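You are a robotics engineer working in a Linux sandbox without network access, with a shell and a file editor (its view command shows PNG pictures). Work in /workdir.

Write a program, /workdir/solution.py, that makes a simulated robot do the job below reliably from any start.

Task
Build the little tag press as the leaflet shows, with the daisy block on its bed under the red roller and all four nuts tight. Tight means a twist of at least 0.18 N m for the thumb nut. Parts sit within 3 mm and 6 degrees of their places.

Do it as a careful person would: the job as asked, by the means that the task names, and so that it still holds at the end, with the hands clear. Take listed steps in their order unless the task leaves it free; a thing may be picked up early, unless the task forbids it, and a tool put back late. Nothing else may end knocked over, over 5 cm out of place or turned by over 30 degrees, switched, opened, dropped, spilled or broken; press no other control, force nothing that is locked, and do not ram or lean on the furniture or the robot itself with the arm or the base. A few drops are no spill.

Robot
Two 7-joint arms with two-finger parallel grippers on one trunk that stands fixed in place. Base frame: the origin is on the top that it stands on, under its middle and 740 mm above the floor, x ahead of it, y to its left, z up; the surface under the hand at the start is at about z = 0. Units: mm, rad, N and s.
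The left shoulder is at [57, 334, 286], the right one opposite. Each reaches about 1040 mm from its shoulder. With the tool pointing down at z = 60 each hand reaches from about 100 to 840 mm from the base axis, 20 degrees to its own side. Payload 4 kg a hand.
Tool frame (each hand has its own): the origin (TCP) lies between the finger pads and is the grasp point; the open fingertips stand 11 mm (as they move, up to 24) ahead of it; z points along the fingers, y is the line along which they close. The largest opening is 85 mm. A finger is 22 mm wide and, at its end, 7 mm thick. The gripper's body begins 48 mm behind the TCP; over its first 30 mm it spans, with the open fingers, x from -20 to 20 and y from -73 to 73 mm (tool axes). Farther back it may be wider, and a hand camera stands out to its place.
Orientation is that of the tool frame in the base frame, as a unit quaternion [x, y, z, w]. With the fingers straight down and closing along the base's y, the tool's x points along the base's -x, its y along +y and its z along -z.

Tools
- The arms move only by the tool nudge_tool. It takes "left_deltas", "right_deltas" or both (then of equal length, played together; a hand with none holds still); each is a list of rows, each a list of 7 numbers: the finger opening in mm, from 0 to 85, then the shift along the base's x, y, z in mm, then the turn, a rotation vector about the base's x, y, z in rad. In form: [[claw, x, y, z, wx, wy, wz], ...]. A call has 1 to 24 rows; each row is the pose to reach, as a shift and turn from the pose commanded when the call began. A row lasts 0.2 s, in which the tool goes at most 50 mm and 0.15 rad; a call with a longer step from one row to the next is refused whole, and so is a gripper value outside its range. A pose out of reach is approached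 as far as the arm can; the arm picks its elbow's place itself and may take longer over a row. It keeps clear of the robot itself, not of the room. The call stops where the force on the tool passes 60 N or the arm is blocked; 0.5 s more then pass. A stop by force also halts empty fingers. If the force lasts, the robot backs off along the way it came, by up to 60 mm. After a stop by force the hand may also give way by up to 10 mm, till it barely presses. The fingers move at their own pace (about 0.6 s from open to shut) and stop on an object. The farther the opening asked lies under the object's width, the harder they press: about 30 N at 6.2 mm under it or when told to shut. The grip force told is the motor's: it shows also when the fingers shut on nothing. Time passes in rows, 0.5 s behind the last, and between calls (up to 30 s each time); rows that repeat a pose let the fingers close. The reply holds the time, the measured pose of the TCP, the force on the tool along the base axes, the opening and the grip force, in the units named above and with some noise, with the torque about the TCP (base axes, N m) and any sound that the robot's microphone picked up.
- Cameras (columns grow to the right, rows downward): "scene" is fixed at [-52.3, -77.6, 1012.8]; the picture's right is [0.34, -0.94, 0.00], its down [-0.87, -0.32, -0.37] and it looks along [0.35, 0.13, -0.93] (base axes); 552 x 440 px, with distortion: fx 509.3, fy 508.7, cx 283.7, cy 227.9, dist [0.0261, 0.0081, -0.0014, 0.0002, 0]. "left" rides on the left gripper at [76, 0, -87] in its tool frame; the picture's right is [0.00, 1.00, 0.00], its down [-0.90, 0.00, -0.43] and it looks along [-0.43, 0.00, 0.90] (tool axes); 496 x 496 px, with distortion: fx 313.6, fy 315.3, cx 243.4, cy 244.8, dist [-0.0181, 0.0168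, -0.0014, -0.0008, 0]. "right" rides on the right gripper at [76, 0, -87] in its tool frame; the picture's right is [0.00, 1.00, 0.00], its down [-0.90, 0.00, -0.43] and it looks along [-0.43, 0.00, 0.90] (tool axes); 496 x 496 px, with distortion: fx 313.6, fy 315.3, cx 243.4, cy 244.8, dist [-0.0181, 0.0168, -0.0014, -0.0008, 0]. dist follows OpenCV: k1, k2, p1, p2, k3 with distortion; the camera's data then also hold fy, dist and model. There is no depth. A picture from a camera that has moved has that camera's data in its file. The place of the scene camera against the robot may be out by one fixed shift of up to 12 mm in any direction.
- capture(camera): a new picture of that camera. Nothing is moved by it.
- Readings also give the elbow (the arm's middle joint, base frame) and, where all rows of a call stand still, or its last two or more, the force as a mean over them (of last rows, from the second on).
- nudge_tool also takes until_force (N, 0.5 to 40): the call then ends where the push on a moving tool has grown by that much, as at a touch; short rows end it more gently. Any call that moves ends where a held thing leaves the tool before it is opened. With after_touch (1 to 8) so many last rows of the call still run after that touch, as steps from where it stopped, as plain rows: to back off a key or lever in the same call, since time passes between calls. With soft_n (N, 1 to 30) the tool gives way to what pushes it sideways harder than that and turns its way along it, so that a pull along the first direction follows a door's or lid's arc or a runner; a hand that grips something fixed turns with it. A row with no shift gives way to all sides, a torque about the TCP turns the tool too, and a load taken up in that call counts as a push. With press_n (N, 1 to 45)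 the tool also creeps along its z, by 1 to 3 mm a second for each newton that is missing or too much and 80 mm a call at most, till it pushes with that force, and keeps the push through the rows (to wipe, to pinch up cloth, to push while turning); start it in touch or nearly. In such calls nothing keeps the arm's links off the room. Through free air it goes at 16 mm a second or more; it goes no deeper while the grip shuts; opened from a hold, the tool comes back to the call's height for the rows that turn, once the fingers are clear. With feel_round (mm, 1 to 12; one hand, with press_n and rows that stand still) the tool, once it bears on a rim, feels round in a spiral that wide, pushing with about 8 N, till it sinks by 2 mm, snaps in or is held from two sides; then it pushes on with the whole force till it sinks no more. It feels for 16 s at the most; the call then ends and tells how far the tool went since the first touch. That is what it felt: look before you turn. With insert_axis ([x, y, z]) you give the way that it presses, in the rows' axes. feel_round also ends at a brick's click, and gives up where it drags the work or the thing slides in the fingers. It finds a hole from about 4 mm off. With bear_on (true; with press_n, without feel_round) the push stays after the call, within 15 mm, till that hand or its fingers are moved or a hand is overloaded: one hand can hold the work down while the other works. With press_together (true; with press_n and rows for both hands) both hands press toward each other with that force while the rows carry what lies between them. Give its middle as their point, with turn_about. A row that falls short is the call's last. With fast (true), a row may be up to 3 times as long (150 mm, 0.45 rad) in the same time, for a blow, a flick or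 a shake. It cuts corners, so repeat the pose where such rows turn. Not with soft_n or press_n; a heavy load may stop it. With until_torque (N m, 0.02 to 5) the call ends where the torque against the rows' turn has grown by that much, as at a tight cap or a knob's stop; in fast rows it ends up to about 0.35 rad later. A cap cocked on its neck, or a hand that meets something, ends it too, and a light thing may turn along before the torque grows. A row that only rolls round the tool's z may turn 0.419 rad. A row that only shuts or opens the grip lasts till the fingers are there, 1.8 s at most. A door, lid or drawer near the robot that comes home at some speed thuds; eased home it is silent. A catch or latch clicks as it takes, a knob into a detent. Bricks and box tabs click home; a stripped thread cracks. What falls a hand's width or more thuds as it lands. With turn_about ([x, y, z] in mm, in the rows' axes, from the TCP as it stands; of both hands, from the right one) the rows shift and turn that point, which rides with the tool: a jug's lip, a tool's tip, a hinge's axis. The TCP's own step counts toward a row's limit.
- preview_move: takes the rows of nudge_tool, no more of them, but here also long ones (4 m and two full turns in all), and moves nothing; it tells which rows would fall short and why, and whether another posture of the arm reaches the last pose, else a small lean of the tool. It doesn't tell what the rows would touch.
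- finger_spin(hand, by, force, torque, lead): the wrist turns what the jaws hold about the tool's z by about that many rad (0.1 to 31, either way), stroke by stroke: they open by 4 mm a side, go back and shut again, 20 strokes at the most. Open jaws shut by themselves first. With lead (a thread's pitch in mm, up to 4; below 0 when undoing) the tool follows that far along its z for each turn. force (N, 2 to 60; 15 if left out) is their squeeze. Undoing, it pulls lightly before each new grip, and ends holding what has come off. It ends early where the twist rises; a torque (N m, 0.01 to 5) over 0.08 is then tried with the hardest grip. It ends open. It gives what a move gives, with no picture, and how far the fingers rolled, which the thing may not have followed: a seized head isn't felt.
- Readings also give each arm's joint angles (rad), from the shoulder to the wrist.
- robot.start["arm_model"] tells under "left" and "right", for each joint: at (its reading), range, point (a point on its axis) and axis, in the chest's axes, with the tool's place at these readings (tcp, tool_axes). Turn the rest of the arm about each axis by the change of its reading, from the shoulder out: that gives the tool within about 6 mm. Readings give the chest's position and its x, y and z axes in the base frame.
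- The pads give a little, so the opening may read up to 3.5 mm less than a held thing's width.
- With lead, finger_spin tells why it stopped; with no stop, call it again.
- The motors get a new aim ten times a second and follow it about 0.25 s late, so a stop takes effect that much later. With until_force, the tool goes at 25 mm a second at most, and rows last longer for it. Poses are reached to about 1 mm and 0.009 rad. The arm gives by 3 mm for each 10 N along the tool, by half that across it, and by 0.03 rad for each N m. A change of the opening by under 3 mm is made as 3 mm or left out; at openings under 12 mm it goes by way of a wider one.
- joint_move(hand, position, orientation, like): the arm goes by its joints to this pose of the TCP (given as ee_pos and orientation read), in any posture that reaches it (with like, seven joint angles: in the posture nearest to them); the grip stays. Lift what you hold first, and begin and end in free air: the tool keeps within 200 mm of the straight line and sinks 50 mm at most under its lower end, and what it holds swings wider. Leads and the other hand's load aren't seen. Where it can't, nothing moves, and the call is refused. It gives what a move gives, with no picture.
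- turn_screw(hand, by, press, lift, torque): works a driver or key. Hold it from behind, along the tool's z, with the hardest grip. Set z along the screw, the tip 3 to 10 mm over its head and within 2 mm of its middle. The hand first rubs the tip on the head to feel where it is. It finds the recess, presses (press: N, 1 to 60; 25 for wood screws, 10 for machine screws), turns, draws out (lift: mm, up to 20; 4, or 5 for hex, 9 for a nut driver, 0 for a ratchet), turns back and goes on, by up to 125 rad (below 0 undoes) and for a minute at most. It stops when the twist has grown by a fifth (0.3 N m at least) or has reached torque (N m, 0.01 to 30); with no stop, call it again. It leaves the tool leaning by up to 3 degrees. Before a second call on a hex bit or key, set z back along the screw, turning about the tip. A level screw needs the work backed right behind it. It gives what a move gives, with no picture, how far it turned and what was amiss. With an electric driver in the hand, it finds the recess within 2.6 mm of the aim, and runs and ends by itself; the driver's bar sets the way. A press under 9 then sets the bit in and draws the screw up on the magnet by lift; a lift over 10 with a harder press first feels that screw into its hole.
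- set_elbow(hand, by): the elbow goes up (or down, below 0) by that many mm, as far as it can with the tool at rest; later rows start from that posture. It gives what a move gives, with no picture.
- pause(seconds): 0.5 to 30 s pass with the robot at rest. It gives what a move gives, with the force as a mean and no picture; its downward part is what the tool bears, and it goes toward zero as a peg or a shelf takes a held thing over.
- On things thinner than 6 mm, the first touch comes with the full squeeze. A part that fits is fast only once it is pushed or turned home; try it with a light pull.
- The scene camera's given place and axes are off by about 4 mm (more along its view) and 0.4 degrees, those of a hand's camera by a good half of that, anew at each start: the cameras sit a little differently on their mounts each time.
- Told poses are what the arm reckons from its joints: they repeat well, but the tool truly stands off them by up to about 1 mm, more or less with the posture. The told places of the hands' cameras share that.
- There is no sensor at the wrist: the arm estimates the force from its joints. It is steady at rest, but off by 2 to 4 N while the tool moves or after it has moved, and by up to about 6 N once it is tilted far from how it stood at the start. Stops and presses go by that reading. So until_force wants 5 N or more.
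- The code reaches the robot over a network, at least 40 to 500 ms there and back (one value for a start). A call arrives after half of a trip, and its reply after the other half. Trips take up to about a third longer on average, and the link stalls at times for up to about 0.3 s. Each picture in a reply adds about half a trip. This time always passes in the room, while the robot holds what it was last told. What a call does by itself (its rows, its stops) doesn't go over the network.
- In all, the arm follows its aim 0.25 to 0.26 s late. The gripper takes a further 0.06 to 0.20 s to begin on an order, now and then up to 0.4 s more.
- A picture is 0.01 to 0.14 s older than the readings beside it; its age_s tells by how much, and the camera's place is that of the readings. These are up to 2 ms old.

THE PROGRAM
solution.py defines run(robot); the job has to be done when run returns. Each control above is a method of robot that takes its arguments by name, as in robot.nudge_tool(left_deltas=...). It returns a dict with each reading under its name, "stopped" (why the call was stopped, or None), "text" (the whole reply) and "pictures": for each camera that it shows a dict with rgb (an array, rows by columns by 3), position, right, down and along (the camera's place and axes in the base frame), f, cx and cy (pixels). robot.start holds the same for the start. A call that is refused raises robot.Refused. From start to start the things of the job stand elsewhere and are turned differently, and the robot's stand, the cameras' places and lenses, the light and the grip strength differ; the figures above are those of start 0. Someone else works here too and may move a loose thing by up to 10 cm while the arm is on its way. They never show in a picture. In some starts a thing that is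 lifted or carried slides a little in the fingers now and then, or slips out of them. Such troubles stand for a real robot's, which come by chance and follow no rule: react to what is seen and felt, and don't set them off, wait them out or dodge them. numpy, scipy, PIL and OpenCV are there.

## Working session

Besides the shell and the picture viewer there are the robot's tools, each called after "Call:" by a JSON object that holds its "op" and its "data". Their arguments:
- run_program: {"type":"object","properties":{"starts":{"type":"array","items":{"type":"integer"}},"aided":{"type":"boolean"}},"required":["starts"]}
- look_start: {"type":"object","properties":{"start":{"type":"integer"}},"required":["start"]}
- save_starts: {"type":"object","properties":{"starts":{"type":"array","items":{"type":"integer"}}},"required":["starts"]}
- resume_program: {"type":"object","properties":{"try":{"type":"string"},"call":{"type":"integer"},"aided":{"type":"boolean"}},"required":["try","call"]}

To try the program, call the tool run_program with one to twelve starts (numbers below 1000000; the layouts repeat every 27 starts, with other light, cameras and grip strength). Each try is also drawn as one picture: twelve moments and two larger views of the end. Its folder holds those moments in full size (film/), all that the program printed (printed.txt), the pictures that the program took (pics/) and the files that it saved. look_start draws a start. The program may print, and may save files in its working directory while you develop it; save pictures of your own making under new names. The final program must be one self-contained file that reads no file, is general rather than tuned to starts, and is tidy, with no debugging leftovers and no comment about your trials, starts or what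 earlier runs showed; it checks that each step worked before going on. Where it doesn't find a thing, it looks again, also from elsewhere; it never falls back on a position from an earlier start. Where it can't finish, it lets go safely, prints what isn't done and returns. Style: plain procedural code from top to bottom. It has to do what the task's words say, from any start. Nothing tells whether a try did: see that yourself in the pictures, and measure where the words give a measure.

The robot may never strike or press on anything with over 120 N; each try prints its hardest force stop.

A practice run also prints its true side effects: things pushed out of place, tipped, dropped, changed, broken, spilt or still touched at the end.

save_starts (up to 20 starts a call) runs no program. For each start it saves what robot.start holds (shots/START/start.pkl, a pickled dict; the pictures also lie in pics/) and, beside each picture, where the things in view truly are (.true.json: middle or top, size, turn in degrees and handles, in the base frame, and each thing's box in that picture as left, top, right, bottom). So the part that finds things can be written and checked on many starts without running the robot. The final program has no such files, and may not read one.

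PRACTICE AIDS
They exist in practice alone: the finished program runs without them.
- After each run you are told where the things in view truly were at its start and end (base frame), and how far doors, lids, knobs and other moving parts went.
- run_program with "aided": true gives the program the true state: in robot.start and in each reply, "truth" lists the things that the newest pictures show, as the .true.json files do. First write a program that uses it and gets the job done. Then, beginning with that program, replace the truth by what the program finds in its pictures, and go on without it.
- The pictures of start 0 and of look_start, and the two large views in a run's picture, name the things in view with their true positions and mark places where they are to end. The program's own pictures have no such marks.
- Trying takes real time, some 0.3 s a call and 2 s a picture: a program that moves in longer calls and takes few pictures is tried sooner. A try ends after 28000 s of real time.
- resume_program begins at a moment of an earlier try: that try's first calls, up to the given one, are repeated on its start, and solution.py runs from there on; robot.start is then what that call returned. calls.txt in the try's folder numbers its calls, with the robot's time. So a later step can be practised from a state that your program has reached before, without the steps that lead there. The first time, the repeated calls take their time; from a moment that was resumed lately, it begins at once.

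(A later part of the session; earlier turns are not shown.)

View /workdir/start0/pics/000_scene.png

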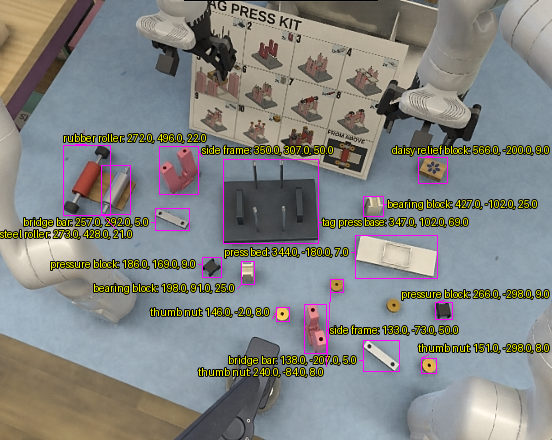

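```bash
cd /workdir; ls runs | tail -12; ls runs/011_start23 runs/011_start23/pics | head -24; grep -A12 "===== 12" runs/011_start23/log.txt | cut -c1-420; cat ex4.py | cut -c1-260; cat ov.py
```

```text
009_start16
009_start17
009_start18
009_start19
009_start21
009_start22
009_start24
009_start25
011_start20
011_start23
012_start23
013_start23
runs/011_start23:
calls.txt
film
film.png
log.txt
pics
printed.txt
solution.py
views.pkl

runs/011_start23/pics:
000_left.json
000_left.png
000_right.json
000_right.png
000_scene.json
000_scene.png
004_left.json
004_left.png
008_right.json
008_right.png
013_right.json
013_right.png
014_right.json
===== 12 nut right 563.9
pre [ 0.41  0.55 -0.07 -0.    0.   -0.  ] 0.96 80
at grasp err [-0.08 -0.23 -0.25  0.09 -0.21 -0.03] [ 1.  -1.3 -0.2]
opening 26.1 26.1 [ 1.  -0.8  0.6]
inhand [-0.72 -0.12  1.34 -0.13  0.96  0.02] 0.95 76 [ 1.  -0.3 -0.8] 26.1
hover inhand [-0.18 -0.01  0.2  -0.11  0.06  0.01] 0.99 77
press [-0.32  0.22 -0.69  0.06 -0.01  0.05] 0.57 1275
off [ 1.1   0.   20.34  0.24  0.16 -0.4 ]
hover inhand [-0.08 -0.03  0.19 -0.05 -0.13  0.01] 0.97 77
press [-0.05  0.29 -0.29  0.03 -0.01  0.01] 0.58 1251
off [ 0.16 -0.04 16.29 -0.35  0.07  0.1 ]
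entry False stopped in row 7 (right hand): the force on the tool changed by as much as was asked; the commanded pose now lies on the row's line, as far along as the tool got [0.86 0.57 6.1  0.3  0.02 0.11] [0.1 0.7 0.1]
down False [0.86 0.57 6.1  0.3  0.02 0.11] [ 0.3  0.4 -0.2]

import pickle,time
LOG=open('log.txt','w')
def note(*a): print(*[np.round(x,2) if isinstance(x,(float,np.ndarray)) else x for x in a],file=LOG,flush=True)
KIND={'tag press base':'base','side frame':'frame','bearing block':'bearing','pressure block':'pressure','bridge bar':'bar','steel roller':'steel','rubber roller':'rubber','press bed':'bed','daisy relief block':'daisy','thumb nut':'nut'}
VIEWS=[]
def vec(m): return np.r_[m[:3,3],np.degrees(Rotation.from_matrix(m[:3,:3]).as_rotvec())]
def keep(tag,view,things):
    VIEWS.append((tag,{k:v for k,v in view.items() if k!='image'},things)); pickle.dump(VIEWS,open('views.pkl','wb'))
GR={'frame':(0,74,(0,0,77)),'steel':(PI/2,29,(0,0,-7)),'rubber':(PI/2,32,(0,0,-7)),'bed':(PI/2,56,(81,0,1.2)),'daisy':(0,50,(0,0,6)),
    'bearing':(PI/2,22,(0,0,36)),'pressure':(PI/2,22,(0,0,11.5)),'bar':(PI/2,16,(0,0,2)),'nut':(0,26,(0,0,5))}
STEPS=[('frame',0,50,17,0,138),('frame',0,-50,17,0,138),('steel',0,0,37,PI/2,120),('bed',0,0,52,0,60),('daisy',0,0,62,0,66),('bearing',0,50,47,0,114),('bearing',0,-50,47,0,114),
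 ('rubber',0,0,96.5,PI/2,120),('pressure',0,50,97.5,0,114),('pressure',0,-50,97.5,0,114),('bar',0,50,116,0,138),('bar',0,-50,116,0,138),('nut',27,50,126,0,138),('nut',-27,-50,126,0,138),('nut',27,-50,126,0,138),('nut',-27,50,126,0,138)]
def grasp(kind,flip):
    a,w,p=GR[kind]
    return pointing_down(p[0],p[1],p[2]+fingertip(w),a+PI/2+flip*PI)
def high(t,z=330):
    t=t.copy();t[2,3]=z;return t
def goodness(h,t):
    j,_,room=best_posture(h,t)
    return -9 if j is None or room<0.05 else -abs(j[6])
def travel(h,goal):
    move(h,[high(tool_pose(h))])
    if not swing_to(h,high(goal)): note('swing failed')
    if not move(h,[goal]): note('move failed',state['reply']['text'][-300:])
def press_things(): return [(MODELS['base'],state['press'])]+[(MODELS[k],state['press']@p) for k,p in state['built']]
def force(h): return np.array(reading(h,'ft_force'))
def do_step(n):
    kind,x,y,z,yaw,entry=STEPS[n]
    w=GR[kind][1];shape=MODELS[kind]
    t=[t for t in state['loose'] if t['kind']==kind][0];state['loose']=[o for o in state['loose'] if o is not t]
    h='left' if t['pose'][1,3]>0 else 'right'
    if np.linalg.norm((t['pose'][:3,3]-shoulder(h))[:2])<245: h=HANDS[h=='left']
    other=HANDS[h=='left']
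    if state.get('active')==other:
        move(other,[high(tool_pose(other),400)]);swing_to(other,pointing_down(250,SIDE[other]*600,430,SIDE[other]*3.6))
    state['active']=h
    G=max([grasp(kind,f) for f in (0,1)],key=lambda g:goodness(h,t['pose']@g)) if kind!='bed' else grasp(kind,0)@pose(turn=(0,0,PI))
    note('=====',n,kind,h,state['reply']['t'])
    state['claw'][h]=85
    travel(h,raised(t['pose']@G,70 if kind!='frame' else 50))
    r=robot_.capture(camera=h)
    cands=[truth_pose(c) for c in r['truth'] if KIND.get(c['name'])==kind]+[t['pose']]
    P=min(cands,key=lambda p:distance(p,t['pose'])) if kind!='bed' else t['pose']
    if distance(P,t['pose'])>5:
        note('MOVED',vec(P),vec(t['pose']));G=max([grasp(kind,f) for f in (0,1)],key=lambda g:goodness(h,P@g));travel(h,raised(P@G,70))
    v=look(h)
    m,s,c=fit(v,[(shape,P)],(3,3,0.3,1e-3,1e-3,0.05 if kind!='nut' else 1e-4));note('pre',vec(inverse(P)@m@P),s,c);P=m@P
    keep(f'{n}pre',v,[(kind,P)])
    state['claw'][h]=min(85,w+16)
    move(h,[raised(P@G,25)]);move(h,[P@G],step=10)
    note('at grasp err',vec(inverse(P@G)@tool_pose(h)),force(h))
    o=set_claw(h,0);note('opening',o,reading(h,'gripper_force'),force(h))
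    inhand=inverse(tool_pose(h))@P
    inhand[1,3]=0
    move(h,[raised(tool_pose(h),60)])
    v=look(h);m,s,c=fit(v,[(shape,v['tool']@inhand)],(2,0.5,1,0.01,0.05,0.02),v['tool']);new=inverse(v['tool'])@m@v['tool']@inhand
    note('inhand',vec(new@inverse(inhand)),s,c,force(h),reading(h,'opening'));inhand=new
    keep(f'{n}held',v,[(kind,v['tool']@inhand)])
    T=max([flat(x,y,yaw+f*PI,z) for f in (0,1)],key=lambda T:goodness(h,state['press']@T@inverse(inhand)))
    goal=lambda up:raised(state['press']@T@inverse(inhand),up)
    up=entry-z+8+(0 if kind not in('steel','rubber') else 5)
    travel(h,goal(max(up,130-z)));move(h,[goal(up)],step=15)
    for k in range(2):
        v=look(h)
        m,s,c=fit(v,[(shape,v['tool']@inhand)],(1.5,0.5,0.6,0.01,0.03,0.02),v['tool'],others=press_things());new=inverse(v['tool'])@m@v['tool']@inhand
        note('hover inhand',vec(new@inverse(inhand)),s,c);inhand=new
        m,s,c=fit(v,press_things(),(3,3,0.3,1e-3,1e-3,0.03),others=[(shape,v['tool']@inhand)]);note('press',vec(inverse(state['press'])@m@state['press']),s,c);state['press']=m@state['press']
        keep(f'{n}hover{k}',v,[(kind,v['tool']@inhand),('base',state['press'])]+[(kk,state['press']@p) for kk,p in state['built']])
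        note('off',vec(inverse(state['press']@T)@v['tool']@inhand))
        if k==0: move(h,[goal(up+4),goal(up-4)],step=4)
    low={'pressure':4.5,'nut':6}.get(kind,-3)
    ok=move(h,[goal(up-14)],step=2,until_force=7)
    note('entry',ok,state['reply']['stopped'],vec(inverse(state['press']@T)@tool_pose(h)@inhand),force(h))
    if ok and up-14>low:
        if up-14>10: ok=move(h,[goal(8)],step=5,until_force=10);note('mid',ok,state['reply']['stopped'],vec(inverse(state['press']@T)@tool_pose(h)@inhand),force(h))
        if ok: ok=move(h,[goal(low)],step=1.5,until_force=6)
    command('pause',seconds=0.5)
    note('down',ok,vec(inverse(state['press']@T)@tool_pose(h)@inhand),force(h))
    v=look(h);keep(f'{n}down',v,[(kind,v['tool']@inhand)])
    if kind=='nut':
        for k in range(5):
            r=command('finger_spin',hand=h,by=31,force=15,torque=0.25,lead=1.0)
            note('spin',r['text'][:0],{k:v for k,v in r.items() if not k.startswith(('left_','right_','chest','truth','text'))},vec(inverse(state['press']@T)@tool_pose(h)@inhand))
            v=look(h);keep(f'{n}spin{k}',v,[])
            if r['stopped'] or 'twist' in r['text']: break
    set_claw(h,w+8)
    move(h,[raised(tool_pose(h),15)],step=8);state['claw'][h]=min(w+20,85);move(h,[high(tool_pose(h),215)])
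    state['built'].append((kind,T))
    v=look(h)
    m,s,c=fit(v,[(shape,state['press']@T)],(2,2,2,0.02,0.02,0.02),others=press_things()[:-1]);note('placed',vec(inverse(state['press']@T)@m@state['press']@T),s,c)
    keep(f'{n}after',v,[('base',state['press'])]+[(kk,state['press']@p) for kk,p in state['built']])
def truth_pose(t):
    k=KIND[t['name']];roller=k in('steel','rubber')
    return flat(*t['centre'][:2],np.radians(t['yaw']+90*roller),t['centre'][2] if roller else 0)

def run(robot):
    global robot_
    robot_=robot
    state.update(robot=robot,start=robot.start,reply=robot.start,claw={h:85. for h in HANDS},mount={h:MOUNT.copy() for h in HANDS})
    state['start']=dict(START)
    state['mount']['left'][:3,3]=(74.46,-0.24,-86.31);state['mount']['right'][:3,3]=(77.64,-0.05,-90.21)
    command('pause',seconds=0.5)
    state['press']=flat(357,95,np.radians(90))
    h='right'
    if state['reply']['t']>700:
        for tq in (0.25,0.32,0.4,0.5,0.65,0.8,1.1):
            r=command('finger_spin',hand=h,by=2.0,force=15,torque=tq,lead=1.0)
            note(tq,{k:v for k,v in r.items() if not k.startswith(('left_','right_','chest','truth','text'))},reading(h,'torque'),reading(h,'ft_force'))
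            r=robot.capture(camera=h);note([(t['centre'],t['yaw']) for t in r['truth'] if t['name'] in('tag press base','thumb nut') and t['centre'][2]>50])
        note(state['reply']['text'])
        return
    state['built']=[('frame',flat(0,50,0,17)),('frame',flat(0,-50,0,17)),('steel',flat(0,0,PI/2,37))]
    P=flat(390,-150,np.radians(112));shape=MODELS['bed']
    for name,G,w in [('end',pointing_down(81,0,1.2+fingertip(56),0),56),('rim',pointing_down(0,0,10.2+fingertip(57),PI/2),57),('rim',pointing_down(0,0,11+fingertip(57),PI/2),57)]:
        if name=='rim' and goodness(h,P@G)<goodness(h,P@flat(0,0,PI)@G): G=flat(0,0,PI)@G
        state['claw'][h]=72;travel(h,raised(P@G,70))
        v=look(h);m,s,c=fit(v,[(shape,P)],(3,3,0.01,1e-3,1e-3,0.05));P=m@P;note(name,s,c)
        move(h,[raised(P@G,25)]);move(h,[P@G],step=10);note('err',vec(inverse(P@G)@tool_pose(h)),force(h));note(set_claw(h,0))
        inhand=inverse(tool_pose(h))@P;first=inhand
        for k,goals in enumerate([[raised(P@G,40)],[raised(P@G,60)@pose(turn=(0,0,0.5)),raised(P@G,120),raised(P@G,40)],None]):
            if goals: move(h,goals,step=15 if k==0 else 40)
            else: command('pause',seconds=20)
            v=look(h);m,s,c=fit(v,[(shape,v['tool']@inhand)],(2,0.5,1,0.05,0.05,0.02),v['tool']);inhand=inverse(v['tool'])@m@v['tool']@inhand
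            note('inhand',vec(inhand@inverse(first)),s,c,force(h),reading(h,'opening'));keep(f'{name}{k}',v,[('bed',v['tool']@inhand)])
        move(h,[raised(P,6)@inverse(inhand)],step=10);move(h,[raised(P,0.3)@inverse(inhand)],step=2);set_claw(h,72);move(h,[raised(P@G,70)])
    state['loose']=[dict(kind='bed',pose=P@flat(0,0,PI)),dict(kind='daisy',pose=flat(581,-190,np.radians(20)))]
    state['active']='right'
    do_step(3);do_step(4)
START={'arm_model': {'left': {'at': [0.14957, 0.32969, -0.45972, 1.48353, 0.14818, 1.36188, 2.52462], 'range': [[-3.05433, 3.05433], [-2.19911, 2.19911], [-3.05433, 3.05433], [0.03491, 2.53073], [-3.05433, 3.05433], [-2.04204, 2.04204], [-3.05433, 3.05433]], '
import pickle,sys,numpy as np,cv2,glob
exec(''.join(open(f).read() for f in sorted(glob.glob('src/[a-d]_*.py'))))
def revive(v):
    v['image']=cv2.GaussianBlur(v['rgb'].astype(np.float32),(0,0),0.7);return v
def overlay(v,things,centre=None,half=248,size=600,gamma=0.8,dots=True):
    th=[(MODELS[k],p) for k,p in things]
    u=np.array([248,248.]) if centre is None else project(v,np.array(centre,float))
    s=size/(2*half);M=np.array([[s,0,size/2-s*u[0]],[0,s,size/2-s*u[1]]])
    im=cv2.warpAffine(v['rgb'][:,:,::-1],M,(size,size),flags=cv2.INTER_CUBIC)
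    im=(255*(im/255.)**gamma).astype(np.uint8)
    if dots:
      for i,(sh,p) in enumerate(th):
        e=visible_edges(v,sh,p,th[:i]+th[i+1:])
        if not len(e): continue
        px=project(v,edge_points(e,p,v['camera'][:3,3])[0])@M[:,:2].T+M[:,2]
        for q in px: cv2.circle(im,(int(q[0]*8),int(q[1]*8)),8,[(0,255,0),(255,255,0),(0,255,255)][i%3],-1,cv2.LINE_AA,3)
    return im
def sheet(ims,n,name):
    while len(ims)%n: ims=ims+[ims[0]*0]
    cv2.imwrite(name,np.vstack([np.hstack(ims[i:i+n]) for i in range(0,len(ims),n)]))
def load(run): return {t:(revive(v),th) for t,v,th in pickle.load(open(f'runs/{run}/views.pkl','rb'))}
```

```bash
cd /workdir; for r in 011_start23 012_start23 013_start23; do echo == $r; tail -12 runs/$r/log.txt | cut -c1-330; tail -8 runs/$r/calls.txt | cut -c1-200; done; cat runs/011_start23/printed.txt | tail -20 | cut -c1-300; cat runs/011_start23/pics/013_right.json | head -c 900; ls runs/011_start23/pics | grep true | head -3
```

```text
== 011_start23
hover inhand [-0.18 -0.01  0.2  -0.11  0.06  0.01] 0.99 77
press [-0.32  0.22 -0.69  0.06 -0.01  0.05] 0.57 1275
off [ 1.1   0.   20.34  0.24  0.16 -0.4 ]
hover inhand [-0.08 -0.03  0.19 -0.05 -0.13  0.01] 0.97 77
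press [-0.05  0.29 -0.29  0.03 -0.01  0.01] 0.58 1251
off [ 0.16 -0.04 16.29 -0.35  0.07  0.1 ]
entry False stopped in row 7 (right hand): the force on the tool changed by as much as was asked; the commanded pose now lies on the row's line, as far along as the tool got [0.86 0.57 6.1  0.3  0.02 0.11] [0.1 0.7 0.1]
down False [0.86 0.57 6.1  0.3  0.02 0.11] [ 0.3  0.4 -0.2]
spin  {'stopped': None, 't': 657.0, 'fingers rolled': 15.01, 'strokes': 6, 'pictures': {}} [   1.61   -0.7     4.68    1.06    2.24 -140.11]
spin  {'stopped': None, 't': 729.3, 'fingers rolled': 15.708, 'strokes': 6, 'pictures': {}} [   1.1    -0.75    3.38    0.47    2.1  -140.84]
spin  {'stopped': 'the twist at the wrist rose to the torque asked for', 't': 780.3, 'fingers rolled': 7.418, 'strokes': 5, 'pictures': {}} [ 0.21  1.11  2.19 -0.17 -0.46 32.65]
placed [ 0.53  0.24  0.36 -0.18 -0.04 -0.  ] 0.93 81
356 729.3 s finger_spin
357 729.5 s capture
358 780.3 s finger_spin
359 780.5 s capture
360 781.6 s nudge_tool
361 782.9 s nudge_tool
362 784.2 s nudge_tool
363 784.3 s capture
== 012_start23
at grasp err [ 0.19 -0.   -0.69  0.1   0.35 -0.15] [-0.6 -1.3  2.5]
opening 49.9 25.9 [ 1.  -0.7  0. ]
inhand [ 0.    0.31  0.23  0.02  0.24 -0.27] 0.89 155 [-0.1  0.4  0.2] 49.9
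hover inhand [ 0.03 -0.01  0.28  0.03 -0.75  0.04] 0.88 155
press [-0.19 -0.1   0.47  0.13 -0.09 -0.14] 0.7 857
off [-0.36 -0.16 12.28 -0.66 -0.19 -0.1 ]
hover inhand [ 0.16 -0.03 -0.19  0.18  0.06  0.07] 0.82 155
press [-0.1  -0.17  0.23  0.06 -0.08  0.11] 0.72 839
off [ 0.44 -0.07  7.63  0.17  0.06 -0.28]
entry True None [-1.1   0.33  0.13  0.09  0.15  0.25] [ 0.1 -1.9  4.6]
down False [-1.2   0.38 -0.06 -0.03  0.15  0.25] [-0.2 -1.4  0.3]
placed [-0.6  -0.32  0.13 -0.18 -0.04  0.35] 0.9 193
184 384.9 s nudge_tool
185 386.6 s nudge_tool
186 387.8 s pause
187 387.9 s capture
188 389.1 s nudge_tool
189 390.3 s nudge_tool
190 391.8 s nudge_tool
191 391.9 s capture
== 013_start23
right_orientation: [-0.546, 0.838, -0.002, 0.001]
right_ft_force: [1.4, -1.1, -0.2]
right_mean force: [1.29, -1.01, -0.1]
right_torque: [0.25, 0.09, -0.05]
right_opening: 38.6
right_gripper_force: 0.0
right_joint angles: [1.4, 0.661, 0.555, 1.504, -0.37, 1.084, -2.752]
right_elbow: [111.0, -74.1, 616.1]
chest position: [0.1, 0.1, 285.7]
chest axes: [[1.0, 0.0, 0.0], [0.0, 1.0, 0.0], [0.0, 0.0, 1.0]]
fingers rolled: 2.007
strokes: 2
367 866.7 s finger_spin
368 866.9 s capture
369 889.9 s finger_spin
370 890.1 s capture
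371 911.5 s finger_spin
372 911.6 s capture
373 933.0 s finger_spin
374 933.1 s capture
{"position": [57.3, 227.0, 228.8], "right": [0.4067, 0.9136, -0.0028], "down": [0.8261, -0.3664, 0.4282], "along": [0.3901, -0.1765, -0.9037], "f": 313.6, "cx": 243.4, "cy": 244.8, "fy": 315.3, "dist": [-0.0181, 0.0168, -0.0014, -0.0008, 0], "model": "radial", "age_s": 0.085}
```

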